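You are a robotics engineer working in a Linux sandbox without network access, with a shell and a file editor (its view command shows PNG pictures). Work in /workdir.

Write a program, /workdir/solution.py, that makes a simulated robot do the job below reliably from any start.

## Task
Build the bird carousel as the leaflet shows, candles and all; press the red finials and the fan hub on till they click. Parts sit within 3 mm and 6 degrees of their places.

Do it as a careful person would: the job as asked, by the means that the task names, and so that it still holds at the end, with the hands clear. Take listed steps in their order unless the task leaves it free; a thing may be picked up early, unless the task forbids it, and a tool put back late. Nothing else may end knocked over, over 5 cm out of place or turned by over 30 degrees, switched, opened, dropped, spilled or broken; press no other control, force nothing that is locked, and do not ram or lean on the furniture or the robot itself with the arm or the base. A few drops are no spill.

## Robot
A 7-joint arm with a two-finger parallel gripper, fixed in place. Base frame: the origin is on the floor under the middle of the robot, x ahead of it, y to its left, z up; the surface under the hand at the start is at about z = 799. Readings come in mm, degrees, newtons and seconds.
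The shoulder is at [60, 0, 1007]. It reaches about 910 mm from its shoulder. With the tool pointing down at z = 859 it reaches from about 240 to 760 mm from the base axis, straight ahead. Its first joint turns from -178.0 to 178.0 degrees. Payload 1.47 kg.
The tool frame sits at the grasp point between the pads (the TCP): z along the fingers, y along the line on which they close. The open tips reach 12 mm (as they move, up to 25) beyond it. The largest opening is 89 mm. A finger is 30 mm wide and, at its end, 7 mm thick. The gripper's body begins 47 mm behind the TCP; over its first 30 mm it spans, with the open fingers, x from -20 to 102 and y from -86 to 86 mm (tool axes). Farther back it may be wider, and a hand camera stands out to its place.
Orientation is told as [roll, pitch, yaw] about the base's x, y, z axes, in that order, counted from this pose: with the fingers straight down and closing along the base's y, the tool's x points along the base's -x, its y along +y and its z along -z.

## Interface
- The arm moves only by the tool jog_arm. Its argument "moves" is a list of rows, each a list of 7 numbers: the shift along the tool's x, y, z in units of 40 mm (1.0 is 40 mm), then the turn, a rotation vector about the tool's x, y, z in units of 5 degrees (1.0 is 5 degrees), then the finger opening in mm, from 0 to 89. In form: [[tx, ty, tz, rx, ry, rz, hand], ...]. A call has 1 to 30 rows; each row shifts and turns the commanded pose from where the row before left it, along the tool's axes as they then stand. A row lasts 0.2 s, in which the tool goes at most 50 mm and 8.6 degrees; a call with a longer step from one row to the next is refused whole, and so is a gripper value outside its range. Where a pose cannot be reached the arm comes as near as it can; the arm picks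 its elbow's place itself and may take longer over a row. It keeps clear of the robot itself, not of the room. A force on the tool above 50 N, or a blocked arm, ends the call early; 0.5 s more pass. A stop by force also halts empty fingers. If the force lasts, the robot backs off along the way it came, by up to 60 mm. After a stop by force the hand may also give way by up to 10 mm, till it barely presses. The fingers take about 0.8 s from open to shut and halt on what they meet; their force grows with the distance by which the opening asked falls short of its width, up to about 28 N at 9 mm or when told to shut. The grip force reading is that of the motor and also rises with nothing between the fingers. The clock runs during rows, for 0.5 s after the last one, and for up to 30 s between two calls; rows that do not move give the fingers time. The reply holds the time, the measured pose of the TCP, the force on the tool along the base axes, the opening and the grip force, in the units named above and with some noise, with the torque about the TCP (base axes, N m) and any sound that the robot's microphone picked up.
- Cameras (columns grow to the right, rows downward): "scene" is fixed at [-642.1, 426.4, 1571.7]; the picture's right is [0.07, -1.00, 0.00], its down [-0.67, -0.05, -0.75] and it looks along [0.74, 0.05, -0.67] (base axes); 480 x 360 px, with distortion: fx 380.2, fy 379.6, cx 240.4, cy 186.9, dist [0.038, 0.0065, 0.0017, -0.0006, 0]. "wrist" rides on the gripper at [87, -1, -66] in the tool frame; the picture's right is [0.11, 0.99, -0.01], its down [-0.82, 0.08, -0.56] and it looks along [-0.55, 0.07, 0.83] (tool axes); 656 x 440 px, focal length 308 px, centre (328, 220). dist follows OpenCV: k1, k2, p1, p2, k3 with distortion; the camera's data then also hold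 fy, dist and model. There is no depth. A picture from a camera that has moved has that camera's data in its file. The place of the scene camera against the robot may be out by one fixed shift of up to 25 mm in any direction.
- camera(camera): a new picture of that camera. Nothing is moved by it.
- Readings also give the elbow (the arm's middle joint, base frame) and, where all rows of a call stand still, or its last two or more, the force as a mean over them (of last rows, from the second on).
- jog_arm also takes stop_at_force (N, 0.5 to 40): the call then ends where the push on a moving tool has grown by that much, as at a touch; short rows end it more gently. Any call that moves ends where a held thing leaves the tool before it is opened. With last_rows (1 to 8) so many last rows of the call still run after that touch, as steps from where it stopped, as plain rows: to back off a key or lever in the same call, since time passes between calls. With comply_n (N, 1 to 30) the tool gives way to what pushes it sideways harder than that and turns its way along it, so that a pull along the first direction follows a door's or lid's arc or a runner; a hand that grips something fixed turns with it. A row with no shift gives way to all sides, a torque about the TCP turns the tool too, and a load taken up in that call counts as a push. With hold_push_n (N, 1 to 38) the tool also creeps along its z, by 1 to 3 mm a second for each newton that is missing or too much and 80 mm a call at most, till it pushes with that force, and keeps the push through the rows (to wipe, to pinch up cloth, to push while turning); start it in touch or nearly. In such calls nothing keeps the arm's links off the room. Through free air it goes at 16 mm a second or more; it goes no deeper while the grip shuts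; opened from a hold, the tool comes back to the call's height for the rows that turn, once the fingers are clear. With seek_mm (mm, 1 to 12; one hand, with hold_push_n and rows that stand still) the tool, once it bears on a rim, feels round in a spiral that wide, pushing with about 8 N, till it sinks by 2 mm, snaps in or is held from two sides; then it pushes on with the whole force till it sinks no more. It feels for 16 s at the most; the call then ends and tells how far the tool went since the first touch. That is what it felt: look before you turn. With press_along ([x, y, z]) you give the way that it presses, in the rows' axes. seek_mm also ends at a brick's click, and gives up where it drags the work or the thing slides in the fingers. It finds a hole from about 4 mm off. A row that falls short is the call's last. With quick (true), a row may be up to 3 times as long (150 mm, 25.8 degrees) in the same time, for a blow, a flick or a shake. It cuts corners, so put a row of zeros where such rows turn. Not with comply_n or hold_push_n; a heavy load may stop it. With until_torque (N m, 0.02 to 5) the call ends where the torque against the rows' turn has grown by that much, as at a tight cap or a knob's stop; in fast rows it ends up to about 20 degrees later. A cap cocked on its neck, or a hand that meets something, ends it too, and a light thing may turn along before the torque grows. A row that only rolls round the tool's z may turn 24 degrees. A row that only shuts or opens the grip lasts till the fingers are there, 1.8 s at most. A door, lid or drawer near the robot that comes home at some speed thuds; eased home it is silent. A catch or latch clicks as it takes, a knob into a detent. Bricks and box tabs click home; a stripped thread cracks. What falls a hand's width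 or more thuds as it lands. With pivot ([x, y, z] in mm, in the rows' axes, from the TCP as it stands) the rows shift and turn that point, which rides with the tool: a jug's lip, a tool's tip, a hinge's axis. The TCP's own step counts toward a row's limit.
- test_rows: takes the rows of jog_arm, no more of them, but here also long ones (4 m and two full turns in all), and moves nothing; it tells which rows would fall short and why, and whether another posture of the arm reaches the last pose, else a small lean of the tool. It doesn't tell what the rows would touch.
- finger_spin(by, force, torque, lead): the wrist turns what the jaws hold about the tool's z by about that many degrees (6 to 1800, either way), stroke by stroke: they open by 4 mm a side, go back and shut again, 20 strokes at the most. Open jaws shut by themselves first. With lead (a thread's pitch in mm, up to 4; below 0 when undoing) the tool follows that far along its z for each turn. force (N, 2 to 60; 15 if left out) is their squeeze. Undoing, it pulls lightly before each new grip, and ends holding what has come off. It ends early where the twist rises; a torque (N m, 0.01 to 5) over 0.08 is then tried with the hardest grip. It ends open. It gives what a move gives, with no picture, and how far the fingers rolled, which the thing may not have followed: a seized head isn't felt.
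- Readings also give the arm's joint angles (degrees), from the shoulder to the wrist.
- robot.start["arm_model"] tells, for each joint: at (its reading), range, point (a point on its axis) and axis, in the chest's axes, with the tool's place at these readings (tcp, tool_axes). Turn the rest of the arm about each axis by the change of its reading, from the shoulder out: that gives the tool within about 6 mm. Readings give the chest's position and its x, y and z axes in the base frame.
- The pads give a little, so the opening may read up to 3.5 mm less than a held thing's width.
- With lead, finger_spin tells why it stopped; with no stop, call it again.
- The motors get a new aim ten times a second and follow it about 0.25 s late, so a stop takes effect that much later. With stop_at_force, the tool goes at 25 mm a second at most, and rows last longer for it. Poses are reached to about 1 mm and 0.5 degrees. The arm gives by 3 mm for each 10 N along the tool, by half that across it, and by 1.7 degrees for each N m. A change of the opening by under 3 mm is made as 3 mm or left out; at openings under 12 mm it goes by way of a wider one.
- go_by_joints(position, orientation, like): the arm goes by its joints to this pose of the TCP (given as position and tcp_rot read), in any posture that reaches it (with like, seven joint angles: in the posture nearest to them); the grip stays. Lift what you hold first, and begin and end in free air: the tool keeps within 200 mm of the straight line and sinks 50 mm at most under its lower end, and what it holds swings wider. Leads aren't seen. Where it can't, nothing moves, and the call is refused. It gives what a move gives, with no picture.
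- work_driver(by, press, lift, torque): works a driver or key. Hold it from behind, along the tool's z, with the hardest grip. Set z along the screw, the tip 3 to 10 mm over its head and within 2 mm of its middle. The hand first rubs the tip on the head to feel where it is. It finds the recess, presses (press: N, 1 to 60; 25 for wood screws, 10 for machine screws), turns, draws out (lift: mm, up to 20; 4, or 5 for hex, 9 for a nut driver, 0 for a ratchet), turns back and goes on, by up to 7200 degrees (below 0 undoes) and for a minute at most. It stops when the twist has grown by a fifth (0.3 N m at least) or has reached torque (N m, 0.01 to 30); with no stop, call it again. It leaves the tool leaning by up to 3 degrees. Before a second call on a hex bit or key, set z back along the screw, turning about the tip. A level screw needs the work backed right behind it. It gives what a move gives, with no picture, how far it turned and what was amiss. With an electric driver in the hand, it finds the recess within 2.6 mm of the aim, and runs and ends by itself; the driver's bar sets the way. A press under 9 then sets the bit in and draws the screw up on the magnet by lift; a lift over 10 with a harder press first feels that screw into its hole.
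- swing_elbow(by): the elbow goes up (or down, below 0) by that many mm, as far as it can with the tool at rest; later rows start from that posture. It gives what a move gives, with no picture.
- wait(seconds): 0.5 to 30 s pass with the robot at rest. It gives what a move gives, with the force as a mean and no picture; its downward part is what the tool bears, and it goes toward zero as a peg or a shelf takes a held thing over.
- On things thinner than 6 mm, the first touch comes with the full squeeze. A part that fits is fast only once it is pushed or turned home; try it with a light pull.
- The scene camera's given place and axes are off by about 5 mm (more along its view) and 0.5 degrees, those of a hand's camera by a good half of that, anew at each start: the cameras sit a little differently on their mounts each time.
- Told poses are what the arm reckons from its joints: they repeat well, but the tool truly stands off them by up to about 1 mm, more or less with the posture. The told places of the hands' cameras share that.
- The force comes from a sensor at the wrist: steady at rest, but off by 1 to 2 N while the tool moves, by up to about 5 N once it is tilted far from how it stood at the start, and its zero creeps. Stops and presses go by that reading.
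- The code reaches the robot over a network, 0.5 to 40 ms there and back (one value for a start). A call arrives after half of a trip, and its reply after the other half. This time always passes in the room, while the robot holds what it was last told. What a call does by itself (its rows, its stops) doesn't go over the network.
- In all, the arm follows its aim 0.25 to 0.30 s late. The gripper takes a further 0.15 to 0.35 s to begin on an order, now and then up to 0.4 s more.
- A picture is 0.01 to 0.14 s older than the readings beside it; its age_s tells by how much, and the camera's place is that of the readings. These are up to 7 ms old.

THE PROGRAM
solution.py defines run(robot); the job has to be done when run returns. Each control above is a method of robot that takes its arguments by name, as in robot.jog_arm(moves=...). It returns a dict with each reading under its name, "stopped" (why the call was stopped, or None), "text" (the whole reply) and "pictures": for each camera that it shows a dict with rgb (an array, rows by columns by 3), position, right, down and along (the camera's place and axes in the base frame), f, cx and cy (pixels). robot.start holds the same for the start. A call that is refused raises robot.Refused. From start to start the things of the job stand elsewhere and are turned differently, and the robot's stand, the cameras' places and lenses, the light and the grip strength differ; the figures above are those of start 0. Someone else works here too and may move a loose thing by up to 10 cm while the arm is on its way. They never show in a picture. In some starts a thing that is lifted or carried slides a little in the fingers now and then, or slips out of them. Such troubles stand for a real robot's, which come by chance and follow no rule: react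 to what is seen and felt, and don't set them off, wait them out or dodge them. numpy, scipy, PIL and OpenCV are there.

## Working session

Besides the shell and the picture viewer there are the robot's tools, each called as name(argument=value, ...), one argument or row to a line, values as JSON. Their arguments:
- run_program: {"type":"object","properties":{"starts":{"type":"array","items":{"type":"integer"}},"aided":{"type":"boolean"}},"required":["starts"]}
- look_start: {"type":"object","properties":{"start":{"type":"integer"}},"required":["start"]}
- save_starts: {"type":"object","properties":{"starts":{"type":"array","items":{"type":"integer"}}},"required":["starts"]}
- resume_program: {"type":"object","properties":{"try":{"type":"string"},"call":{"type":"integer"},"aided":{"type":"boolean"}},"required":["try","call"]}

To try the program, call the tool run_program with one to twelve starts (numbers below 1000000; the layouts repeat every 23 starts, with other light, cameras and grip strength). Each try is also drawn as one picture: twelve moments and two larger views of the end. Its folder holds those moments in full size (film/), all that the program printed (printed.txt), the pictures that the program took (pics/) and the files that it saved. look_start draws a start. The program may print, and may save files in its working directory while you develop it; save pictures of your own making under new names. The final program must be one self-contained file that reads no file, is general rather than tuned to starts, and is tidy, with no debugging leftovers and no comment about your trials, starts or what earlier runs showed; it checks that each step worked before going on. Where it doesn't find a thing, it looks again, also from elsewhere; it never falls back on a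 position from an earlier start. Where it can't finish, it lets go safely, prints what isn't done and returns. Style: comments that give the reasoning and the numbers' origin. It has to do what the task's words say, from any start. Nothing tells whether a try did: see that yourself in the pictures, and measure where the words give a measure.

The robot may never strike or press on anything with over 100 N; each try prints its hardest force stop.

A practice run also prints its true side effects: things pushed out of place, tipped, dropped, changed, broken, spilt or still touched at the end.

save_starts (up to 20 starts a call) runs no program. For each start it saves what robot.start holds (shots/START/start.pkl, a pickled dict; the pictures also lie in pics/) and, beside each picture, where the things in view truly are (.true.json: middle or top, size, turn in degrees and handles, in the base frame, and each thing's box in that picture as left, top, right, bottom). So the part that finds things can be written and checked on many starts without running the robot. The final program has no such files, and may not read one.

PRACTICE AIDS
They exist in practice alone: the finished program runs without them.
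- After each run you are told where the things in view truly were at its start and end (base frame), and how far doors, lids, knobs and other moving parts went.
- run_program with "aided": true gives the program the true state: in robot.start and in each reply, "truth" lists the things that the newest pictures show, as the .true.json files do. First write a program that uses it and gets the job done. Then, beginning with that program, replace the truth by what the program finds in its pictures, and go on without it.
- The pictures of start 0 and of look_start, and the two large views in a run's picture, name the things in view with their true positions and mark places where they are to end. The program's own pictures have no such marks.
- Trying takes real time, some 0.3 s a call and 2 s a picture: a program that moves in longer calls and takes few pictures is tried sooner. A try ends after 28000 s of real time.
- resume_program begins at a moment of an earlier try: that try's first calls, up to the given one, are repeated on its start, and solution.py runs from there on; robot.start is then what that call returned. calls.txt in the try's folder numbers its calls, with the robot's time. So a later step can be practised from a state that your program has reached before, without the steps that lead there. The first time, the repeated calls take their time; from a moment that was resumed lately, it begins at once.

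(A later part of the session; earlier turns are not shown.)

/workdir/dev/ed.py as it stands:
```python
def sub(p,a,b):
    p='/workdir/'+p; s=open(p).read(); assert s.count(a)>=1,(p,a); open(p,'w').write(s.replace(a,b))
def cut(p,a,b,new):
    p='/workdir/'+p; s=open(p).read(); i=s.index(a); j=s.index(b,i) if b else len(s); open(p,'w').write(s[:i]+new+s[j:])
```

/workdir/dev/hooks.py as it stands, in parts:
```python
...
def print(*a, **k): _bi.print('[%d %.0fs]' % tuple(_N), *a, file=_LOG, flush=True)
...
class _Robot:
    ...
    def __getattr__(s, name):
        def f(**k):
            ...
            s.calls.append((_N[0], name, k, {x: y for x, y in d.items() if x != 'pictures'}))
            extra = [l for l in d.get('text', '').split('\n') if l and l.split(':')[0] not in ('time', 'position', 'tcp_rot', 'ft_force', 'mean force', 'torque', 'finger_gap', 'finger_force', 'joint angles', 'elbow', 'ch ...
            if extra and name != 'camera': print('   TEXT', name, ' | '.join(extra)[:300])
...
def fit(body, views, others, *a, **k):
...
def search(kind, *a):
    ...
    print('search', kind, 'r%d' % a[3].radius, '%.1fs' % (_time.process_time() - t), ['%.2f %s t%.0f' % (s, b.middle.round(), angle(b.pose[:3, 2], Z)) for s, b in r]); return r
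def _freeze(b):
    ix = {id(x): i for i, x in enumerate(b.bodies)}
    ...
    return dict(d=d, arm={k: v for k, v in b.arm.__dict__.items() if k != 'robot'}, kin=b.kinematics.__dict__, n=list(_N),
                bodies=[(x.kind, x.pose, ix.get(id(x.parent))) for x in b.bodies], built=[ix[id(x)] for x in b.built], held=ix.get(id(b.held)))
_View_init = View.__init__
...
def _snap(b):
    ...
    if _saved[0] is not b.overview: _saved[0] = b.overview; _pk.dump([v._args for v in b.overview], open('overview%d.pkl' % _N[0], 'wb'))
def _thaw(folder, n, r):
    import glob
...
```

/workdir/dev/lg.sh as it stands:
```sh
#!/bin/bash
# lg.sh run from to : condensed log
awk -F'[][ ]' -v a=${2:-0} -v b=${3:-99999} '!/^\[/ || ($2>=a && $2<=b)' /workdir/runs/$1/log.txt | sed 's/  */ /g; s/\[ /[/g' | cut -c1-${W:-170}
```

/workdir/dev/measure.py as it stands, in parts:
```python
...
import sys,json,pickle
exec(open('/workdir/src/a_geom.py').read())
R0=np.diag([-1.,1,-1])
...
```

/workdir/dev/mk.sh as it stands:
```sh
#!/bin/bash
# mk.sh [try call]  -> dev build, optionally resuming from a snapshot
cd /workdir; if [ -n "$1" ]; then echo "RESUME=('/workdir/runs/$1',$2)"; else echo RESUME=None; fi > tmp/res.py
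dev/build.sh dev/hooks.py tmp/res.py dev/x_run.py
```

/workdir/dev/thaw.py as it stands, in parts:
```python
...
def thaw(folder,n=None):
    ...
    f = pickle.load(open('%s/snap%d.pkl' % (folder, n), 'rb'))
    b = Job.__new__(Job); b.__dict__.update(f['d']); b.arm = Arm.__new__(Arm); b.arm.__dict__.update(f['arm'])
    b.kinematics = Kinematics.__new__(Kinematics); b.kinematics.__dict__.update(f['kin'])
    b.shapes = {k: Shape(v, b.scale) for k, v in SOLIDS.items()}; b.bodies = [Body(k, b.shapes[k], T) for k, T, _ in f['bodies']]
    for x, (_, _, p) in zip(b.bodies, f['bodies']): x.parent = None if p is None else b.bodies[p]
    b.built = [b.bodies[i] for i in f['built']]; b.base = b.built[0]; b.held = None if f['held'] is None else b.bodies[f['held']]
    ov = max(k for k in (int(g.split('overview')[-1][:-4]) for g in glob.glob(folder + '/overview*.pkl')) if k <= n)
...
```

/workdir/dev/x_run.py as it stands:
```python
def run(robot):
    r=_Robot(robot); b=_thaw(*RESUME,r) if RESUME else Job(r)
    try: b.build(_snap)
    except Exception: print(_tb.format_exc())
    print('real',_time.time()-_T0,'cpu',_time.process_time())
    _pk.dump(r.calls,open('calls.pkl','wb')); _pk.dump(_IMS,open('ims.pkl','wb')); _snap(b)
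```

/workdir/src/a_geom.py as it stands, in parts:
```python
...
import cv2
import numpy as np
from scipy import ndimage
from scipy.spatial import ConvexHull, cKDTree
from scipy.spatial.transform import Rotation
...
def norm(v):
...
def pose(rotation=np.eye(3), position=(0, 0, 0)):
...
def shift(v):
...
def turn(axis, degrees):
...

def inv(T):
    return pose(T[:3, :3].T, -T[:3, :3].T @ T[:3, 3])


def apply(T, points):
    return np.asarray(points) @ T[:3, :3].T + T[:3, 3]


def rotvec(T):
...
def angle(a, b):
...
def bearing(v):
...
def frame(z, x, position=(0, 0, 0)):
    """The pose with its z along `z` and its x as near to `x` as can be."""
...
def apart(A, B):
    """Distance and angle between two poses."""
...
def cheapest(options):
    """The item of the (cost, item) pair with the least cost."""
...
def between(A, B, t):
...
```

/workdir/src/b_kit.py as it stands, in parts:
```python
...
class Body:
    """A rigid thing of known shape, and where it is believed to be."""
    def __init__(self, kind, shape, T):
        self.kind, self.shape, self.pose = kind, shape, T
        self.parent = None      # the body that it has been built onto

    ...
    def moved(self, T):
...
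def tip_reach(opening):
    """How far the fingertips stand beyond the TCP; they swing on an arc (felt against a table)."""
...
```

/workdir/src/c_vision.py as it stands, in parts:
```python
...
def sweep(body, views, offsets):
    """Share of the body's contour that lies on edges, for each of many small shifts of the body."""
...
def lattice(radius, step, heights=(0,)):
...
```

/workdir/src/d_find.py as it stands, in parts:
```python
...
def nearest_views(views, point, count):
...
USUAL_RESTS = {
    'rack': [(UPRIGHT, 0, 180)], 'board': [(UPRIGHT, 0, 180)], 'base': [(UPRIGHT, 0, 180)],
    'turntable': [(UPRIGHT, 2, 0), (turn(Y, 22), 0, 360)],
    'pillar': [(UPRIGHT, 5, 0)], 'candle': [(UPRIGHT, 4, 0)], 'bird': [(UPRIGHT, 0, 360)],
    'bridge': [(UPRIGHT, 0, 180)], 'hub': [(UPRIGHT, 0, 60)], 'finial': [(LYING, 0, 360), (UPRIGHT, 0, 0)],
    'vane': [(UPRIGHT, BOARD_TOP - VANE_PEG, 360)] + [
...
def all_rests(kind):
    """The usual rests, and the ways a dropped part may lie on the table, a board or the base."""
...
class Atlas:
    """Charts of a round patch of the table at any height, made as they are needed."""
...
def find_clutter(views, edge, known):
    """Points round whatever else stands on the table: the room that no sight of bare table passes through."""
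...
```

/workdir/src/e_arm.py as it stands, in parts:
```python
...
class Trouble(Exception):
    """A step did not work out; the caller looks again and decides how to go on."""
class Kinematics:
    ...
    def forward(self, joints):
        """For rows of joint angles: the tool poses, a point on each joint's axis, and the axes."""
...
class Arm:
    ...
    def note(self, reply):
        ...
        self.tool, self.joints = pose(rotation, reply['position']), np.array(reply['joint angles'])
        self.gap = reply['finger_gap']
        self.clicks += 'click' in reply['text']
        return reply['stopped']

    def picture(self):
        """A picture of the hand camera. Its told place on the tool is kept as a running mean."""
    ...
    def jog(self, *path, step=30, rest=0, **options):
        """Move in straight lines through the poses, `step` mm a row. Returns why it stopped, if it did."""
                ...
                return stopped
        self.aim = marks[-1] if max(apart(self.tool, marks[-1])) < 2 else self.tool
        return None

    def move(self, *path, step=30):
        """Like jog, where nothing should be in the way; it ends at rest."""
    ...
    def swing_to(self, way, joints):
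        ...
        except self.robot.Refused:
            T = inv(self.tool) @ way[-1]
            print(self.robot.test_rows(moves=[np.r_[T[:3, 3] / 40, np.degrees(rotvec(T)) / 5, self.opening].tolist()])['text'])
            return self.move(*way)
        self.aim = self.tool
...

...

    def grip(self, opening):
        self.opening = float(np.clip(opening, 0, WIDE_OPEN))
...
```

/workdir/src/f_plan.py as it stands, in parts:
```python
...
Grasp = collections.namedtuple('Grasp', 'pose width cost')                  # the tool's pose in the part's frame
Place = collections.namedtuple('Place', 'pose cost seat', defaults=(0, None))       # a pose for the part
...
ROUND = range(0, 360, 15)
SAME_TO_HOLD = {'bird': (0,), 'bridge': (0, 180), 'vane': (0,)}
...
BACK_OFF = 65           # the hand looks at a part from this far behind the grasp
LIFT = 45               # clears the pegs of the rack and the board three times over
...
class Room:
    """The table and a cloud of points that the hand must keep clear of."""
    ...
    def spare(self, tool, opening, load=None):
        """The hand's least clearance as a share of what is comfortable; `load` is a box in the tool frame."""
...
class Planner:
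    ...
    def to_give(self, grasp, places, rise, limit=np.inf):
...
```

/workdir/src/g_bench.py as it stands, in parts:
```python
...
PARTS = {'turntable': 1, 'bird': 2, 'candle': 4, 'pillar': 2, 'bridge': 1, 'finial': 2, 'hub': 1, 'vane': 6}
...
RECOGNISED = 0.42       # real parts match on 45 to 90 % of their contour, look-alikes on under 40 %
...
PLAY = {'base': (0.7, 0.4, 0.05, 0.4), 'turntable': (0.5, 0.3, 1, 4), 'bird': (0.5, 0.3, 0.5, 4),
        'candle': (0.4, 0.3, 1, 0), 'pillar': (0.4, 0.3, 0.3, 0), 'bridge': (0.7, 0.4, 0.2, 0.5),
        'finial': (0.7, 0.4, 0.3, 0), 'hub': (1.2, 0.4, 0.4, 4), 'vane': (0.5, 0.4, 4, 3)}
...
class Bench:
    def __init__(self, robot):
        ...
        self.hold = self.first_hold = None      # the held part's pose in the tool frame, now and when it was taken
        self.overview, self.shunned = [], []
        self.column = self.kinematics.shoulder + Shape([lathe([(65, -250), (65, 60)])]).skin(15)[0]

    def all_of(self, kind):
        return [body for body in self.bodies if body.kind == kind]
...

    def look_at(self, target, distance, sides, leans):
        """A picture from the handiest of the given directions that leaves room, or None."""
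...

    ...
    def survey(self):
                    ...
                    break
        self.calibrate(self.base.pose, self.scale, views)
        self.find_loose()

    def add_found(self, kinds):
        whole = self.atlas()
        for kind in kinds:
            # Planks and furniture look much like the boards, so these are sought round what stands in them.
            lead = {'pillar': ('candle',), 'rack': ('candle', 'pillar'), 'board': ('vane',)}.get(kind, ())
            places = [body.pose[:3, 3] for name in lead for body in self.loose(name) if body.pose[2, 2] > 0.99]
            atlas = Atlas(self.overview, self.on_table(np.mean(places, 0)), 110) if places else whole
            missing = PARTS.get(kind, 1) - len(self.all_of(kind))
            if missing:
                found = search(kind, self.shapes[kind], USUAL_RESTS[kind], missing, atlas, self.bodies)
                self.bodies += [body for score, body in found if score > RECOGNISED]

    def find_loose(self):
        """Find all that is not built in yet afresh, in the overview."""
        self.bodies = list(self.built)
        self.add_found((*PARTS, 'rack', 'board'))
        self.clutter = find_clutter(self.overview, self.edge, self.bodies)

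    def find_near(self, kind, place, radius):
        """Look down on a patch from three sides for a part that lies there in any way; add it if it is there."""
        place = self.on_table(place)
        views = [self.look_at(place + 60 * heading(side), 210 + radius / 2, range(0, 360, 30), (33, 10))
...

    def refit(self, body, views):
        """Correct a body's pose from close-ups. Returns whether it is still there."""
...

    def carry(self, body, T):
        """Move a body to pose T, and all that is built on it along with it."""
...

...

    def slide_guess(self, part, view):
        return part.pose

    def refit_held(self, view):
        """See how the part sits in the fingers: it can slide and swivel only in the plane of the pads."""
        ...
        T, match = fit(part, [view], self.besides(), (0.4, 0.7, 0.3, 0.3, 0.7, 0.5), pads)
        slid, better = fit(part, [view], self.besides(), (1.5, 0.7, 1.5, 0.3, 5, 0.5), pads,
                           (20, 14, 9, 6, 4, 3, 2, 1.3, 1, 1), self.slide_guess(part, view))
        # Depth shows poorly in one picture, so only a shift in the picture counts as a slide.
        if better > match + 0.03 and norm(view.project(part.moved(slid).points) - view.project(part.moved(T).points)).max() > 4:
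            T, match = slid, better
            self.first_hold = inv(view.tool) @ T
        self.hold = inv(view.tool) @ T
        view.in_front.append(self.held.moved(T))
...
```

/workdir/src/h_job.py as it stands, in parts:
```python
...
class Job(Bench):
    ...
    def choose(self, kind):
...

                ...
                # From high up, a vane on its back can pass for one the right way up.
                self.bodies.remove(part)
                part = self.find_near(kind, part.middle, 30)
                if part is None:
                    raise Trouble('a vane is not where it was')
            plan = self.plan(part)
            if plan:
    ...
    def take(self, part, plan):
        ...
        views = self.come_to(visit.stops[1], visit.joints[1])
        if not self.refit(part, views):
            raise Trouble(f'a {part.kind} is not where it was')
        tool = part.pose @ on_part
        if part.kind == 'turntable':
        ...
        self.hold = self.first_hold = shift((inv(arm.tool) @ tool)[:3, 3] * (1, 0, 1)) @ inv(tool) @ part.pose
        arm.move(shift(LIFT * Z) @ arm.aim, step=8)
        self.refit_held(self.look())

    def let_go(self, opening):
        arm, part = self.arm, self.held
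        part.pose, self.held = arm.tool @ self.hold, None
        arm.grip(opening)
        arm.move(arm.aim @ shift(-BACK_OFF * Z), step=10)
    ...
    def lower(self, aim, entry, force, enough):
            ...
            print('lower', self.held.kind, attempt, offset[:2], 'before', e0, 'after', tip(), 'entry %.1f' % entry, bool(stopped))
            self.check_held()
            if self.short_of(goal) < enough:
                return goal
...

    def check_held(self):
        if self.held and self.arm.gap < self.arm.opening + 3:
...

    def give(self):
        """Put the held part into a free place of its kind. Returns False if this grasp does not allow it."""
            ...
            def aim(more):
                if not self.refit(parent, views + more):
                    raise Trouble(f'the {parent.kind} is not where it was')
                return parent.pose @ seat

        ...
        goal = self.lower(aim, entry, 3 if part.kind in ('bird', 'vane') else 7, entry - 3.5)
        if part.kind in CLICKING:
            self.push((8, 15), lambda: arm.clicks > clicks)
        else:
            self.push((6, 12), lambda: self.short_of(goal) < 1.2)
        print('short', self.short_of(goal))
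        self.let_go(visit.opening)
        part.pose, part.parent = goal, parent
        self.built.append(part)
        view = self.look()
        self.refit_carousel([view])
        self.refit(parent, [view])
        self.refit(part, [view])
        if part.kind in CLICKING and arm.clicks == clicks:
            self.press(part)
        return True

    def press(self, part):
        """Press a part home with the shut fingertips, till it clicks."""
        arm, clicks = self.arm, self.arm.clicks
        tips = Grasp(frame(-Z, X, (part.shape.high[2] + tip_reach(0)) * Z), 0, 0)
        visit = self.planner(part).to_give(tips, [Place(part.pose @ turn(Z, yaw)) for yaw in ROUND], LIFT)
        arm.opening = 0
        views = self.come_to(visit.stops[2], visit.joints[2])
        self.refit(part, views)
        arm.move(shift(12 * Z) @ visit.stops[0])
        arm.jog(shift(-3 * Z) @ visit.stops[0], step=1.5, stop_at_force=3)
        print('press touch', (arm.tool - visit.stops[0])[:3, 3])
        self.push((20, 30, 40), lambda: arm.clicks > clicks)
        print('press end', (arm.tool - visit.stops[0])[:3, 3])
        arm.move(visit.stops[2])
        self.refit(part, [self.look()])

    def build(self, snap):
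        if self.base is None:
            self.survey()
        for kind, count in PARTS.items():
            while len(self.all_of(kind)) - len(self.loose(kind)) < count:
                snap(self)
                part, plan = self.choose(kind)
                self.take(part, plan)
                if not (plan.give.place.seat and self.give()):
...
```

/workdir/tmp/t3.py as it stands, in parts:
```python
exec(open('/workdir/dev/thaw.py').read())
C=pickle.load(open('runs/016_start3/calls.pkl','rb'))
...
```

```bash
cd /workdir
cat > tmp/e.py <<'E'
exec(open('/workdir/dev/ed.py').read())
sub('dev/hooks.py',"'chest axes', \"joints","'chest axes', 'stops so far', \"joints")
sub('dev/hooks.py',"bodies=[(x.kind, x.pose, ix.get(id(x.parent))) for x in b.bodies], built","seats=[x.seat for x in b.bodies], bodies=[(x.kind, x.pose, ix.get(id(x.parent))) for x in b.bodies], built")
for f in ('dev/hooks.py','dev/thaw.py'):
    sub(f,"    b.built = [b.bodies[i]","    for i, x in enumerate(b.bodies): x.seat = f['seats'][i] if 'seats' in f else x.parent and inv(x.parent.pose) @ x.pose\n    b.built = [b.bodies[i]")
    sub(f,"b.__dict__.update(f['d'])","b.gone = []; b.stale = False; b.__dict__.update(f['d'])")
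sub('dev/hooks.py',"def _freeze(b):","""_T_init = Trouble.__init__
def _ti(s, *a): _T_init(s, *a); print('TROUBLE', *a)
Trouble.__init__ = _ti
def _freeze(b):""")
sub('src/b_kit.py',"        self.parent = None      # the body that it has been built onto","        self.parent = self.seat = None      # what it has been built onto, and its proper pose on that")
sub('src/e_arm.py','''            T = inv(self.tool) @ way[-1]
            print(self.robot.test_rows(moves=[np.r_[T[:3, 3] / 40, np.degrees(rotvec(T)) / 5, self.opening].tolist()])['text'])
''','')
sub('src/e_arm.py','''        self.gap = reply['finger_gap']
        self.clicks += 'click' in reply['text']
''','''        self.gap, self.force = reply['finger_gap'], np.array(reply['ft_force'])
        self.clicks += any(sound in str(reply.get('heard')) for sound in ('click', 'snap'))
''')
sub('src/e_arm.py','''        self.aim = marks[-1] if max(apart(self.tool, marks[-1])) < 2 else self.tool
''','''        # Under load the tool stays behind its aim; without a load that means the pose was out of reach.
        self.aim = marks[-1] if max(apart(self.tool, marks[-1])) < 2 + norm(self.force) else self.tool
''')
sub('src/e_arm.py','''    def grip(self, opening):''','''    def push(self, force, done):
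        """Push straight down till done() or till the force is reached, then ease off. Returns done().

        The joints give like springs, which also swings the tool aside; each step takes that back.
        """
        start, idle = self.tool, self.force[2]

        def straight():
            return shift((self.tool - start)[2, 3] * Z) @ start

        for _ in range(10 + force // 2):
            if done() or self.force[2] - idle > force:
                break
            if self.jog(shift(-2 * Z) @ straight() @ inv(self.tool) @ self.aim):
                break
            print('push', (self.tool - start)[:3, 3], self.force, self.clicks)
        self.jog(straight(), step=3)
        return done()

    def grip(self, opening):''')

# ---- bench
sub('src/g_bench.py','''        self.overview, self.shunned = [], []
''','''        self.overview, self.shunned = [], []
        self.gone = []          # (kind, place) of parts that were last seen there
        self.stale = False      # whether something has turned out not to be as the overview shows
''')
sub('src/g_bench.py','''        self.calibrate(self.base.pose, self.scale, views)
        self.find_loose()
''','''        self.calibrate(self.base.pose, self.scale, views)
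        self.find_loose()

    def survey_again(self):
        """Keep what is still in its place, and find the rest afresh."""
        atlas = self.overlook()
        if not self.refit(self.base, nearest_views(self.overview, self.base.middle, 5)):
            self.find_base_again(atlas)
        self.bodies = [body for body in self.bodies
                       if body in self.built or self.refit(body, nearest_views(self.overview, body.middle, 4))]
        self.find_loose()
        self.stale = False

    def find_base_again(self, atlas):
        near = Atlas(atlas.views, self.on_table(self.base.middle), 130)
        before, views = self.base.pose, nearest_views(atlas.views, self.base.middle, 5)
        for _, body in search('base', self.base.shape, USUAL_RESTS['base'], 2, near, []):
            # The base looks the same turned half round; it will have turned the lesser way.
            self.carry(self.base, cheapest([(apart(T, before)[1], T) for T in (body.pose, body.pose @ turn(Z, 180))]))
            if self.refit(self.base, views):
                return
        self.carry(self.base, before)
        raise Trouble('the base was not found')
''')
cut('src/g_bench.py','''            missing = PARTS.get(kind, 1) - len(self.all_of(kind))''','    def find_near','''            # The boards' edges are soft and much hidden, but there is no look-alike under their parts.
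            enough = 0.25 if places and kind not in PARTS else RECOGNISED
            self.bodies += [body for score, body in self.candidates(kind, USUAL_RESTS[kind], self.missing(kind), atlas)
                            if score > enough]

    def missing(self, kind):
        return PARTS.get(kind, 1) - len(self.all_of(kind))

    def candidates(self, kind, rests, count, atlas):
        """Like search, leaving out places at which a closer look has shown no such part."""
        empty = [place for other, place in self.gone if other == kind]
        found = search(kind, self.shapes[kind], rests, count + len(empty), atlas, self.bodies) if count else []
        return [(score, body) for score, body in found if all(norm(body.middle - place) > 5 for place in empty)][:count]

    def find_loose(self):
        self.add_found((*PARTS, 'rack', 'board'))
        self.clutter = find_clutter(self.overview, self.edge, self.bodies)

    def lose(self, part):
        self.bodies, self.built = self.besides(part), [body for body in self.built if body is not part]
        self.gone.append((part.kind, part.middle))

    def hunt(self, kind):
        """Look closely for a missing part: where it was last seen, then wherever the overview hints at one."""
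        last = [place for other, place in self.gone if other == kind][-1:]
        if any(self.find_near(kind, place, 120) for place in last):
            return
        if not any(self.find_near(kind, hint.middle, 40) for _, hint in self.candidates(kind, all_rests(kind), 3, self.atlas())):
            self.stale = True
            raise Trouble(f'a {kind} was not found')

''')
cut('src/g_bench.py','    def carry','    def carry','''    def confirm(self, body, views):
        """Refit a body; it has to be there in the newest view too, for it may be moved at any time."""
        if not (self.refit(body, views) and fit(body, views[-1:], self.besides(body), [0.5] * 6, reaches=(2, 1))[1] > 0.25):
            self.stale = True
            if body not in self.built:
                self.lose(body)
            raise Trouble(f'a {body.kind} is not where it was')

''')
cut('src/g_bench.py','    def slide_guess','    def refit_held','')
sub('src/g_bench.py','''        slid, better = fit(part, [view], self.besides(), (1.5, 0.7, 1.5, 0.3, 5, 0.5), pads,
                           (20, 14, 9, 6, 4, 3, 2, 1.3, 1, 1), self.slide_guess(part, view))
''','''        slides, guesses = lattice(12, 1)[:, [0, 2, 1]] @ pads[:3, :3].T, []
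        for swivel in range(-24, 25, 2):
            turned = part.moved(pads @ turn(Y, swivel) @ inv(pads) @ part.pose)
            costs = norm(slides) / 150 + abs(swivel) / 300 - sweep(turned, [view], slides)
            guesses.append((costs.min(), shift(slides[costs.argmin()]) @ turned.pose))
        slid, better = fit(part, [view], self.besides(), (1.5, 0.7, 1.5, 0.3, 5, 0.5), pads,
                           (6, 4, 3, 2, 1.3, 1, 1), cheapest(guesses))
''')
sub('src/g_bench.py','''            T, match = slid, better
''','''            T, match = slid, better
            print('SLID')
''')
sub('src/g_bench.py','''    def look_at(self''','''    def back_away(self):
        """Draw the hand out of a tight spot, upward or along its fingers, whichever has more room."""
        arm, room = self.arm, self.planner().room
        if room.spare(arm.tool, arm.gap) < 2:
            ways = [shift(LIFT * Z) @ arm.tool] + [arm.tool @ shift(-BACK_OFF * Z)] * (self.held is None)
            arm.jog(max(ways, key=lambda T: sum(min(room.spare(between(arm.tool, T, t), arm.gap), 1) for t in (0.2, 0.5, 1))),
                    step=5, stop_at_force=15)

    def look_at(self''')

# ---- job
cut('src/h_job.py','''        if not self.refit(part, views):
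            raise Trouble(f'a {part.kind} is not where it was')''','        tool = part.pose @ on_part','        self.confirm(part, views)\n')
sub('src/h_job.py','''                self.bodies.remove(part)
                part = self.find_near(kind, part.middle, 30)
                if part is None:
                    raise Trouble('a vane is not where it was')
''','''                part = self.look_afresh(part, 30)
''')
sub('src/h_job.py','''        self.bodies.remove(part)
        if self.find_near(part.kind, part.middle, 60) is None:
            raise Trouble(f'a {part.kind} is not where it was put')
''','''        self.look_afresh(part, 60)
''')
sub('src/g_bench.py','''    def refit(self, body, views):''','''    def look_afresh(self, part, radius):
        """Forget how a part lies, and find it again from close by."""
        self.lose(part)
        found = self.find_near(part.kind, part.middle, radius)
        if found is None:
            self.stale = True
            raise Trouble(f'a {part.kind} is not where it was')
        self.gone.pop()
        return found

    def refit(self, body, views):''')
sub('src/h_job.py','''        arm.move(shift(LIFT * Z) @ arm.aim, step=8)
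        self.refit_held(self.look())
''','''        arm.move(shift(LIFT * Z) @ arm.aim, step=8)
        if self.refit_held(self.look()) < 0.25:
            arm.jog(tool, step=5, stop_at_force=3)
            self.let_go(visit.opening)
            self.look_afresh(part, 60)
            raise Trouble(f'a {part.kind} did not sit in the fingers as it should')
''')
cut('src/h_job.py','    def check_held','    def give','''    def slipped(self):
        return self.held is not None and self.arm.gap < self.arm.opening + 3

''')
sub('src/h_job.py','''            self.check_held()
''','''            if self.slipped():
                raise Trouble(f'a {self.held.kind} slipped out of the fingers')
''')
sub('src/h_job.py','''                if not self.refit(parent, views + more):
                    raise Trouble(f'the {parent.kind} is not where it was')
''','''                self.confirm(parent, views + more)
''')
cut('src/h_job.py','''        if part.kind in CLICKING:
            self.push((8''',None,'''        if part.kind in CLICKING:
            home = arm.push(25, lambda: arm.clicks > clicks)
        else:
            home = arm.push(12, lambda: self.short_of(goal) < 1.2)
        print('short', self.short_of(goal), home)
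        self.let_go(visit.opening)
        part.pose, part.parent, part.seat = goal, parent, seat
        self.built.append(part)
        self.check_seated(part)
        if part.kind in CLICKING and not home:
            self.press(part)
        return True

    def seated(self, part):
        """Whether a part is believed to be within the task's 3 mm and 6 degrees, with a margin for the camera."""
        off = inv(part.parent.pose @ part.seat) @ part.pose
        degrees = apart(off, np.eye(4))[1] if part.kind in SAME_TO_HOLD else angle(off[:3, 2], Z)
        print('seated', part.kind, off[:3, 3], np.degrees(rotvec(off)))
        return norm(off[:3, 3]) < 2.5 and degrees < 5.5

    def check_seated(self, part):
        """See that a part is in its place, from here or else from other sides; if not, it counts as loose again."""
        views, facing = [self.look()], bearing(part.middle - self.kinematics.shoulder)
        for side in (-90, 90, 0, None):
            self.refit_carousel(views)
            self.refit(part.parent, views)
            seen = self.refit(part, views)
            if seen and self.seated(part):
                return
            if side is not None:
                views += filter(None, [self.look_at(part.middle, 220, facing + side + np.array([-30, 0, 30]), (-20, 0, 20))])
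        self.built.remove(part)
        if not seen:
            self.lose(part)
        raise Trouble(f'a {part.kind} did not stay in its place')

    def press(self, part):
        """Press a part home with the shut fingertips, till it clicks."""
        arm, clicks = self.arm, self.arm.clicks
        tips = Grasp(frame(-Z, X, (part.shape.high[2] + tip_reach(0)) * Z), 0, 0)
        visit = self.planner(part).to_give(tips, [Place(part.pose @ turn(Z, yaw)) for yaw in ROUND], LIFT)
        arm.opening = 0
        views = self.come_to(visit.stops[2], visit.joints[2])
        self.refit(part, views)
        arm.move(shift(12 * Z) @ visit.stops[0])
        arm.jog(shift(-5 * Z) @ visit.stops[0], step=1.5, stop_at_force=3)
        print('press touch', (arm.tool - visit.stops[0])[:3, 3])
        arm.push(40, lambda: arm.clicks > clicks)
        print('press end', (arm.tool - visit.stops[0])[:3, 3])
        arm.move(visit.stops[2])
        self.refit(part, [self.look()])

    # ----- The whole job

    def to_do(self, kind):
        return PARTS[kind] - sum(body.kind == kind for body in self.built)

    def advance(self, kind):
        """Do the next thing that is needed for a kind, from whatever state the last one has left."""
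        if self.slipped():
            part, self.held = self.held, None
            part.pose, self.stale = self.arm.tool @ self.hold, True
            self.lose(part)
        self.back_away()
        if self.base is None:
            self.survey()
        elif self.held:
            self.set_aside()
        elif self.stale:
            self.survey_again()
        elif self.missing(kind):
            self.hunt(kind)
        else:
            part, plan = self.choose(kind)
            self.take(part, plan)
            if plan.give.place.seat:
                self.give()

    def build(self):
        for kind in PARTS:
            for _ in range(3 * PARTS[kind] + 10):
                if self.to_do(kind):
                    try:
                        self.advance(kind)
                    except Trouble as trouble:
                        print(f'Looking again: {trouble}.')
            if self.to_do(kind):
                return
''')
sub('dev/x_run.py','b.build(_snap)','b.build()')
sub('dev/hooks.py','def _thaw(','''_adv = Job.advance
def _adv2(b, kind):
    if b.base is not None: _snap(b)
    _adv(b, kind)
Job.advance = _adv2
def _thaw(''')
E
python3 tmp/e.py; ls runs/017_start3; dev/mk.sh 015_start3 342
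```

```text
calls.pkl
calls.txt
film
film.png
ims.pkl
log.txt
overview342.pkl
pics
printed.txt
snap342.pkl
snap393.pkl
snap435.pkl
snap444.pkl
solution.py
1914 solution.py
```

resume_program(
  try="015_start3",
  call=342,
  aided=true,
)

```text
start 3: the program ran to its end; ended at 634 s after 113 calls; force stops 0; side effects: none; picture: runs/018_start3/film.png
truly, at the start (base frame, mm): carousel turntable middle [521.0, 258.0, 894.0], turned 28.0 degrees; little blue bird middle [391.0, 440.0, 828.0], turned 158.0 degrees; little blue bird middle [582.0, -1.0, 828.0], turned -20.0 degrees; turned pillar middle [601.0, 207.0, 881.0], turned 98.0 degrees; turned pillar middle [636.0, 169.0, 881.0], turned -34.0 degrees; bridge bar middle [424.0, 148.0, 813.0], turned -92.0 degrees; fan vane middle [229.0, 264.0, 814.0], turned -64.0 degrees; fan vane middle [140.0, 536.0, 830.0], turned 130.0 degrees; fan vane middle [200.0, 585.0, 830.0], turned 130.0 degrees; fan vane middle [158.0, 392.0, 830.0], turned -50.0 degrees; fan vane middle [218.0, 441.0, 830.0], turned -51.0 degrees; fan vane middle [278.0, 491.0, 830.0], turned -50.0 degrees; little red candle middle [563.0, 173.0, 842.0], turned 108.0 degrees; little red candle middle [598.0, 134.0, 842.0], turned 40.0 degrees; little red candle middle [632.0, 96.0, 842.0], turned 134.0 degrees; little red candle middle [671.0, 131.0, 842.0], turned 18.0 degrees
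truly, at the end (base frame, mm): carousel turntable middle [342.0, 318.0, 909.0], turned 140.0 degrees; little blue bird middle [323.0, 293.0, 874.0], turned -42.0 degrees; turned pillar middle [291.0, 364.0, 896.0], turned -40.0 degrees; turned pillar middle [393.0, 271.0, 896.0], turned -5.0 degrees; bridge bar middle [342.0, 318.0, 948.0], turned -42.0 degrees; fan vane middle [229.0, 264.0, 814.0], turned -64.0 degrees; fan vane middle [140.0, 536.0, 830.0], turned 130.0 degrees; fan vane middle [200.0, 585.0, 830.0], turned 130.0 degrees; fan vane middle [158.0, 392.0, 830.0], turned -50.0 degrees; fan vane middle [218.0, 441.0, 830.0], turned -51.0 degrees; fan vane middle [278.0, 491.0, 830.0], turned -50.0 degrees; little red candle middle [272.0, 308.0, 858.0], turned -10.0 degrees; little red candle middle [345.0, 389.0, 858.0], turned 0.0 degrees; little red candle middle [340.0, 246.0, 858.0], turned -31.0 degrees; red finial middle [291.0, 364.0, 967.0], turned 171.0 degrees; red finial middle [393.0, 271.0, 967.0], turned -27.0 degrees
```

```bash
cd /workdir && W=200 dev/lg.sh 018_start3 364 | grep -v "refit base\|refit bridge\|confirm\|refit_held finial" ; python3 - <<'E'
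import pickle
C=pickle.load(open('/workdir/runs/017_start3/calls.pkl','rb'))
for n,name,k,d in C:
    if n in (385,393,399,421,427,433,434,435,439,444): print(n,name,d.get('finger_gap'),[(t['name'][:6],t['centre']) for t in d.get('truth',[]) if t['name'] in('red finial','bridge bar')])
E
```

```text
[365 521s] lower finial 0 [0. 0.] before [0.24 0. 12.38] after [-0.3 0.22 1.34] entry 9.7 False
[366 522s] push [0.5 0.5 -0.3] [0.6 -0.3 7.8] 0
[367 522s] TEXT jog_arm heard: snap
[367 522s] push [-0.2 0.4 -1.3] [0.9 -0.9 11.1] 1
[368 523s] short 0.34462926312846776 True
[371 527s] refit finial m 0.70 d [-0.43 -0.34 0.17] r [0.02 -0.03 -0. ] -> [393.66 271.16 955.32] z[-0. -0. 1.] yaw 153.0
[371 527s] seated finial [0.23 0.49 0.17] [-0.03 0.01 -0. ]
[371 527s] SNAP
[371 527s] PLAN 1.6s seat grasp [20.07 0. 16.75] z[-1. 0. -0.] yaw 180.0 w 20.0 costs 0.6 0.0 4.8 lean 0 90 open 18 [-8. 27. 0. 103. 0. 50. -4.] [93. 25. 0. 116. -66. 109. 145.]
[382 542s] refit finial m 0.84 d [0.14 -0.26 -0. ] r [-0. 0. 0.32] -> [606.23 -79.95 817.66] z[1. -0.06 0. ] yaw -0.2
[384 547s] took finial gap 20.5 width 20.0 off [0.7 0.45 -0.96]
[399 568s] lower finial 0 [0. 0.] before [0.02 0.08 13.25] after [0.6 0.05 0.85] entry 9.7 False
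[400 569s] push [0.4 0.3 -0.3] [0. -0.4 8.8] 1
[401 570s] push [0. 0.9 -0.5] [0.4 -0.6 11.2] 1
[402 570s] push [0. 0.4 -1.9] [0.5 -0.5 13.5] 1
[403 571s] TEXT jog_arm heard: snap
[403 571s] push [-0.1 -0.5 -3.7] [0.5 -0.3 15.4] 2
[404 572s] short -2.8448198577858648 True
[407 576s] refit finial m 0.75 d [0.19 -0.33 0.16] r [-0.01 0.02 0. ] -> [290.61 363.89 955.06] z[-0. -0. 1.] yaw -12.0
[407 576s] seated finial [0.25 -0.28 0.16] [-0.01 0.02 0. ]
[407 576s] SNAP
[407 576s] PLAN 0.4s seat grasp [0. 0. 26.3] z[0. 0. -1.] yaw 180.0 w 51.6 costs 0.0 0.1 0.0 lean 0 0 open 18 [11. 14. 0. 123. -0. 43. 125.] [48. -10. 0. 121. 0. 68. 92.]
[416 588s] refit hub m 0.93 d [0.37 0.3 -0.53] r [0.27 -0.15 0.1 ] -> [537.52 94.3 806.93] z[-0. -0. 1.] yaw 51.3
[418 593s] took hub gap 42.2 width 51.6 off [0.3 -0.24 0.32]
[419 595s] TROUBLE the fingers did not close on a hub as they should
[419 595s] Looking again: the fingers did not close on a hub as they should.
[419 595s] SNAP
[420 597s] PLAN 0.4s seat grasp [0. 0. 26.3] z[0. 0. -1.] yaw 180.0 w 51.6 costs 0.0 0.2 0.0 lean 0 0 open 18 [11. 14. 0. 123. 0. 43. -55.] [48. -10. 0. 121. 0. 68. 92.]
[427 606s] refit hub m 0.01 d [-2.03 -1.05 0.01] r [-0. 0.01 0.65] -> [535.49 93.26 806.93] z[-0. -0. 1.] yaw 52.0
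[427 606s] TROUBLE a hub is not where it was
[427 606s] Looking again: a hub is not where it was.
[427 606s] SNAP
[455 634s] refit vane m 0.84 d [0.01 0.07 -0.19] r [-0.38 0.18 0.07] -> [132.97 422.5 827.7 ] z[0. 0.01 1. ] yaw -50.4
[455 634s] refit vane m 0.88 d [0.08 0.11 -0.08] r [0.34 -0.59 -0.19] -> [193.12 472.11 827.66] z[-0. 0. 1.] yaw -51.0
[455 634s] refit vane m 0.81 d [0.02 -0.18 -0.37] r [-0.33 0.3 0.1 ] -> [252.4 520.82 828.06] z[0.01 0.01 1. ] yaw -50.2
[455 634s] refit vane m 0.83 d [0.06 -0.03 -0.14] r [-0.07 0. -0.03] -> [165.14 504.47 827.71] z[0.04 0.02 1. ] yaw 129.1
[455 634s] refit vane m 0.77 d [-0.28 -0.26 -0.89] r [-0.61 0.15 0.3 ] -> [210.56 298.46 819.74] z[0.59 0.11 0.8 ] yaw -64.0
[455 634s] refit vane m 0.82 d [0.05 0. -0.18] r [0.03 0.06 -0.11] -> [224.82 553.66 827.83] z[0.04 0.03 1. ] yaw 128.9
[455 634s] Traceback (most recent call last):
 File "solution.py", line 1911, in run
 try: b.build()
 ~~~~~~~^^
 File "solution.py", line 1813, in build
 self.advance(kind)
 ~~~~~~~~~~~~^^^^^^
 File "solution.py", line 1894, in _adv2
 _adv(b, kind)
 ~~~~^^^^^^^^^
 File "solution.py", line 1799, in advance
 self.survey_again()
 ~~~~~~~~~~~~~~~~~^^
 File "solution.py", line 1373, in survey_again
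 if body in self.built or self.refit(body, nearest_views(self.overview, body.middle, 4))]
 ~~~~~~~~~~^^^^^^^^^^^^^^^^^^^^^^^^^^^^^^^^^^^^^^^^^^^^^^^^^^^^
 File "solution.py", line 1452, in refit
 lean, rise = PLAY[body.kind][2], 3 if body.kind == 'vane' else 0.3
 ~~~~^^^^^^^^^^^
KeyError: 'rack'

[455 634s] real 164.01013565063477 cpu 11.744254867
[455 634s] SNAP
385 jog_arm 0.0 [('bridge', [343.0, 318.0, 948.0])]
393 camera None [('bridge', [342.0, 318.0, 948.0])]
399 camera None [('bridge', [342.0, 318.0, 948.0]), ('red fi', [619.0, -81.0, 817.0]), ('red fi', [394.0, 271.0, 967.0])]
421 camera None [('bridge', [342.0, 318.0, 948.0]), ('red fi', [291.0, 363.0, 967.0]), ('red fi', [394.0, 271.0, 967.0])]
427 jog_arm 0.0 [('bridge', [342.0, 318.0, 948.0])]
433 jog_arm 0.0 [('bridge', [348.0, 326.0, 949.0])]
434 jog_arm 0.0 [('bridge', [342.0, 318.0, 948.0])]
435 camera None [('bridge', [342.0, 318.0, 948.0])]
439 camera None [('bridge', [343.0, 318.0, 961.0]), ('red fi', [289.0, 362.0, 980.0])]
444 jog_arm 69.2 [('bridge', [343.0, 318.0, 961.0]), ('red fi', [289.0, 362.0, 980.0])]
```

```bash
cd /workdir && cat > tmp/t3.py <<'E'
exec(open('/workdir/dev/thaw.py').read())
C=pickle.load(open('runs/017_start3/calls.pkl','rb'))
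b=thaw('017_start3',435)
for n,name,k,d in C:
    if 433<=n<=438: print(n,name,{a:(np.round(b,1) if a!='moves' and a!='camera' else len(b)) for a,b in k.items()},d.get('time'),d.get('position'),d.get('joint angles'),d.get('ft_force'),d.get('finger_gap'),d.get('heard'))
    if n==436: print(b.kinematics.forward(np.linspace(b.arm.joints,k['like'],12))[0][:,:3,3].round())
    if n in (427,433,434,435,437,439): print([(t['name'][-6:],t['centre'],t.get('turn_deg')) for t in d['truth'] if 'vane' not in t['name']])
E
python3 tmp/t3.py; ls runs/017_start3/film; python3 dev/mont.py runs/017_start3/pics/474_wrist.png runs/017_start3/pics/481_wrist.png -c 2 -r
```

```text
[('ntable', [342.0, 318.0, 909.0], None), ('e bird', [362.0, 342.0, 874.0], None), ('e bird', [323.0, 293.0, 874.0], None), ('pillar', [291.0, 363.0, 896.0], None), ('pillar', [394.0, 271.0, 896.0], None), ('ge bar', [342.0, 318.0, 948.0], None), ('candle', [413.0, 327.0, 858.0], None), ('candle', [272.0, 308.0, 858.0], None), ('candle', [345.0, 389.0, 858.0], None), ('candle', [340.0, 246.0, 858.0], None)]
433 jog_arm {'moves': 19, 'stop_at_force': np.int64(40)} 621.6 [299.5, 375.6, 1004.4] [50.9, -9.5, 6.2, 122.1, 1.2, 62.7, 68.2] [0.7, -0.1, 2.6] 0.0 None
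[('ntable', [346.0, 322.0, 909.0], None), ('e bird', [364.0, 344.0, 872.0], None), ('e bird', [324.0, 295.0, 877.0], None), ('pillar', [295.0, 369.0, 896.0], None), ('pillar', [396.0, 275.0, 896.0], None), ('ge bar', [348.0, 326.0, 949.0], None), ('candle', [413.0, 327.0, 858.0], None), ('candle', [272.0, 308.0, 858.0], None), ('candle', [345.0, 389.0, 858.0], None), ('candle', [340.0, 246.0, 858.0], None)]
434 jog_arm {'moves': 3} 622.8 [290.7, 362.9, 1049.0] [50.4, -9.7, 6.4, 113.8, 1.2, 75.8, 68.1] [0.8, -0.1, -0.6] 0.0 None
[('ntable', [342.0, 318.0, 909.0], None), ('e bird', [362.0, 342.0, 874.0], None), ('e bird', [323.0, 293.0, 874.0], None), ('pillar', [291.0, 364.0, 896.0], None), ('pillar', [394.0, 271.0, 896.0], None), ('ge bar', [342.0, 318.0, 948.0], None), ('candle', [413.0, 327.0, 858.0], None), ('candle', [272.0, 308.0, 858.0], None), ('candle', [345.0, 389.0, 858.0], None), ('candle', [340.0, 246.0, 858.0], None)]
435 camera {'camera': 5} None None None None None None
[('ntable', [342.0, 318.0, 909.0], None), ('e bird', [362.0, 342.0, 874.0], None), ('e bird', [323.0, 293.0, 874.0], None), ('pillar', [291.0, 364.0, 896.0], None), ('pillar', [394.0, 271.0, 896.0], None), ('ge bar', [342.0, 318.0, 948.0], None), ('candle', [413.0, 327.0, 858.0], None), ('candle', [272.0, 308.0, 858.0], None), ('candle', [345.0, 389.0, 858.0], None), ('candle', [340.0, 246.0, 858.0], None)]
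436 go_by_joints {'position': array([473.3, 122.6, 923.8]), 'orientation': array([ 0. ,  0.2, 66.2]), 'like': array([ 16.6,  -4.2,   0. , 129.1,  -0.2,  55.3, 130.5])} 626.2 [473.5, 123.1, 924.1] [25.2, -4.4, -8.4, 129.2, -1.1, 55.2, 131.3] [0.5, 0.0, -0.8] 0.0 None
[[ 291.  362. 1049.]
 [ 316.  348. 1038.]
 [ 339.  332. 1026.]
 [ 361.  314. 1015.]
 [ 381.  294. 1003.]
 [ 400.  273.  991.]
 [ 417.  250.  980.]
 [ 432.  227.  969.]
 [ 446.  202.  957.]
 [ 457.  176.  946.]
 [ 466.  150.  935.]
 [ 473.  123.  924.]]
437 jog_arm {'moves': 1} 628.7 [473.5, 123.1, 924.1] [25.2, -4.4, -8.4, 129.1, -1.1, 55.2, 131.3] [0.3, 0.0, -0.9] 69.2 None
[('ntable', [345.0, 318.0, 909.0], None), ('e bird', [365.0, 342.0, 874.0], None), ('e bird', [325.0, 295.0, 874.0], None), ('pillar', [291.0, 365.0, 909.0], None), ('pillar', [397.0, 277.0, 909.0], None), ('ge bar', [343.0, 318.0, 961.0], None), ('candle', [416.0, 326.0, 858.0], None), ('candle', [274.0, 311.0, 858.0], None), ('candle', [350.0, 390.0, 858.0], None), ('candle', [340.0, 247.0, 858.0], None)]
438 jog_arm {'moves': 2} 629.7 [473.1, 122.1, 923.3] [25.2, -4.4, -8.5, 129.3, -1.2, 55.1, 131.2] [0.7, 0.1, -0.9] 69.2 None
[('ntable', [345.0, 318.0, 909.0], None), ('e bird', [365.0, 342.0, 874.0], None), ('e bird', [325.0, 295.0, 874.0], None), ('pillar', [291.0, 365.0, 909.0], None), ('pillar', [397.0, 277.0, 909.0], None), ('ge bar', [343.0, 318.0, 961.0], None), ('candle', [274.0, 311.0, 858.0], None), ('candle', [350.0, 390.0, 858.0], None), ('candle', [340.0, 247.0, 858.0], None), ('finial', [289.0, 362.0, 980.0], None)]
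00_484s.png
01_511s.png
02_511s.png
03_538s.png
04_538s.png
05_567s.png
06_567s.png
07_597s.png
08_597s.png
09_629s.png
10_629s.png
11_638s.png
```

View /workdir/tmp/m.png

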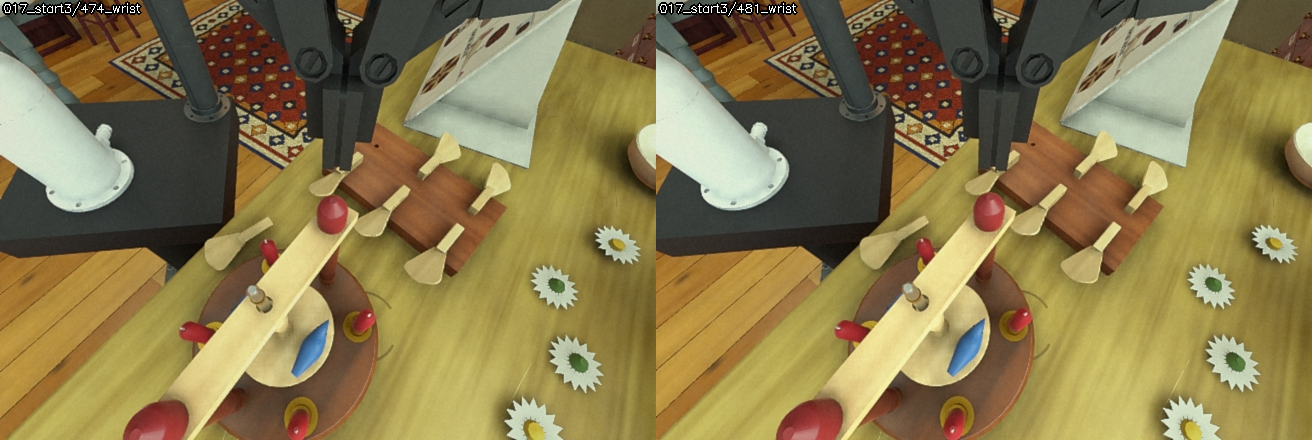

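```bash
cd /workdir && cat > tmp/t3.py <<'E'
exec(open('/workdir/dev/thaw.py').read())
for f,n in (('017_start3',435),('015_start3',342),('018_start3',407)):
    b=thaw(f,n)
    print([(x.kind[:4],x.pose[:3,3].round(),'%.0e'%abs(np.linalg.det(x.pose)-1)) for x in b.built if x.kind in 'base bridge finial turntable'])
E
python3 tmp/t3.py
cat > tmp/e.py <<'E'
exec(open('/workdir/dev/ed.py').read())
cut('src/a_geom.py','def inv(T)','def apply','')
sub('src/a_geom.py','import numpy as np\n','import numpy as np\nfrom numpy.linalg import inv\n')
sub('src/g_bench.py',"lean, rise = PLAY[body.kind][2], 3","lean, rise = PLAY.get(body.kind, PLAY['base'])[2], 3")
for f in ('dev/hooks.py','dev/thaw.py'):
    sub(f,"Body(k, b.shapes[k], T) for k, T, _","Body(k, b.shapes[k], frame(T[:3, 2], T[:3, 0], T[:3, 3])) for k, T, _")
E
python3 tmp/e.py; dev/mk.sh 015_start3 342
```

```text
[('base', array([342., 318., 807.]), '9e-11'), ('turn', array([342., 318., 827.]), '1e-10'), ('brid', array([342., 318., 942.]), '6e-06'), ('fini', array([393., 271., 954.]), '2e-05'), ('fini', array([289., 363., 955.]), '3e-02')]
[('base', array([342., 317., 808.]), '2e-15'), ('turn', array([342., 318., 828.]), '2e-13'), ('brid', array([343., 317., 943.]), '9e-15')]
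[('base', array([342., 317., 807.]), '9e-11'), ('turn', array([342., 318., 828.]), '1e-10'), ('brid', array([342., 318., 943.]), '5e-07'), ('fini', array([392., 272., 955.]), '6e-07'), ('fini', array([291., 364., 955.]), '9e-06')]
1911 solution.py
```

resume_program(
  try="015_start3",
  call=342,
  aided=true,
)

```text
start 3: the program ran to its end; ended at 649 s after 131 calls; force stops 0; side effects: none; picture: runs/019_start3/film.png
truly, at the start (base frame, mm): carousel turntable middle [521.0, 258.0, 894.0], turned 28.0 degrees; little blue bird middle [391.0, 440.0, 828.0], turned 158.0 degrees; little blue bird middle [582.0, -1.0, 828.0], turned -20.0 degrees; turned pillar middle [601.0, 207.0, 881.0], turned 98.0 degrees; turned pillar middle [636.0, 169.0, 881.0], turned -34.0 degrees; bridge bar middle [424.0, 148.0, 813.0], turned -92.0 degrees; fan vane middle [229.0, 264.0, 814.0], turned -64.0 degrees; fan vane middle [140.0, 536.0, 830.0], turned 130.0 degrees; fan vane middle [200.0, 585.0, 830.0], turned 130.0 degrees; fan vane middle [158.0, 392.0, 830.0], turned -50.0 degrees; fan vane middle [218.0, 441.0, 830.0], turned -51.0 degrees; fan vane middle [278.0, 491.0, 830.0], turned -50.0 degrees; little red candle middle [563.0, 173.0, 842.0], turned 108.0 degrees; little red candle middle [598.0, 134.0, 842.0], turned 40.0 degrees; little red candle middle [632.0, 96.0, 842.0], turned 134.0 degrees; little red candle middle [671.0, 131.0, 842.0], turned 18.0 degrees
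truly, at the end (base frame, mm): carousel turntable middle [342.0, 318.0, 909.0], turned 140.0 degrees; little blue bird middle [362.0, 342.0, 874.0], turned 140.0 degrees; little blue bird middle [323.0, 293.0, 874.0], turned -42.0 degrees; turned pillar middle [291.0, 364.0, 896.0], turned -40.0 degrees; turned pillar middle [393.0, 271.0, 896.0], turned -5.0 degrees; bridge bar middle [342.0, 318.0, 948.0], turned -42.0 degrees; fan vane middle [229.0, 264.0, 814.0], turned -64.0 degrees; fan vane middle [140.0, 536.0, 830.0], turned 130.0 degrees; fan vane middle [200.0, 585.0, 830.0], turned 130.0 degrees; fan vane middle [158.0, 392.0, 830.0], turned -50.0 degrees; fan vane middle [218.0, 441.0, 830.0], turned -51.0 degrees; fan vane middle [278.0, 491.0, 830.0], turned -50.0 degrees; little red candle middle [413.0, 327.0, 858.0], turned -81.0 degrees; little red candle middle [272.0, 308.0, 858.0], turned -10.0 degrees; little red candle middle [345.0, 389.0, 858.0], turned 0.0 degrees; little red candle middle [340.0, 246.0, 858.0], turned -31.0 degrees
```

```bash
cd /workdir && cat > tmp/t3.py <<'E'
exec(open('/workdir/dev/thaw.py').read())
b=thaw('017_start3',435); room=b.planner().room; high=Room(room.points+25*Z,room.table+25)
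T=b.kinematics.forward(np.linspace(b.arm.joints,[16.6,-4.2,0,129.1,-0.2,55.3,130.5],20))[0]
for o in (69,0): print(o,np.array([high.spare(t,o) for t in T]).min())
E
python3 tmp/t3.py; W=200 dev/lg.sh 019_start3 405 | grep -v "refit base\|refit bridge\|confirm\|refit_held finial\|refit vane"
```

```text
69 1.2723148890904017
0 -1.028390884399414
[413 581s] refit hub m 0.94 d [0.17 0.16 -0. ] r [0.19 -0.11 0.06] -> [537.31 94.15 807.45] z[0. 0. 1.] yaw 51.3
[415 586s] took hub gap 41.0 width 51.6 off [-0.19 -0.56 -0.25]
[416 588s] TROUBLE the fingers did not close on a hub as they should
[416 588s] Looking again: the fingers did not close on a hub as they should.
[416 588s] SNAP
[416 588s] PLAN 0.4s seat grasp [0. 0. 26.3] z[0. 0. -1.] yaw 180.0 w 51.6 costs 0.0 0.1 0.0 lean 0 0 open 18 [11. 14. 0. 123. -0. 43. -25.] [48. -10. 0. 121. 0. 68. 84.]
[423 597s] refit hub m 0.01 d [-1.97 -0.86 0.01] r [-0. 0. 0.38] -> [535.34 93.29 807.47] z[0. 0. 1.] yaw 51.7
[423 597s] TROUBLE a hub is not where it was
[423 597s] Looking again: a hub is not where it was.
[423 597s] SNAP
[434 610s] TROUBLE the arm fell short of a pose
[434 610s] Looking again: the arm fell short of a pose.
[434 610s] SNAP
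[436 612s] TROUBLE the arm fell short of a pose
[436 612s] Looking again: the arm fell short of a pose.
[436 612s] SNAP
[438 614s] TROUBLE the arm fell short of a pose
[438 614s] Looking again: the arm fell short of a pose.
[438 614s] SNAP
[440 616s] TROUBLE the arm fell short of a pose
[440 616s] Looking again: the arm fell short of a pose.
[440 616s] SNAP
[461 638s] TROUBLE the arm fell short of a pose
[461 638s] Looking again: the arm fell short of a pose.
[461 638s] SNAP
[463 640s] TROUBLE the arm fell short of a pose
[463 640s] Looking again: the arm fell short of a pose.
[463 640s] SNAP
[465 642s] TROUBLE the arm fell short of a pose
[465 642s] Looking again: the arm fell short of a pose.
[465 642s] SNAP
[467 644s] TROUBLE the arm fell short of a pose
[467 644s] Looking again: the arm fell short of a pose.
[467 644s] SNAP
[469 645s] TROUBLE the arm fell short of a pose
[469 645s] Looking again: the arm fell short of a pose.
[469 645s] SNAP
[471 647s] TROUBLE the arm fell short of a pose
[471 647s] Looking again: the arm fell short of a pose.
[471 647s] SNAP
[473 649s] TROUBLE the arm fell short of a pose
[473 649s] Looking again: the arm fell short of a pose.
[473 649s] real 170.02964901924133 cpu 10.676580617
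[473 649s] SNAP
```

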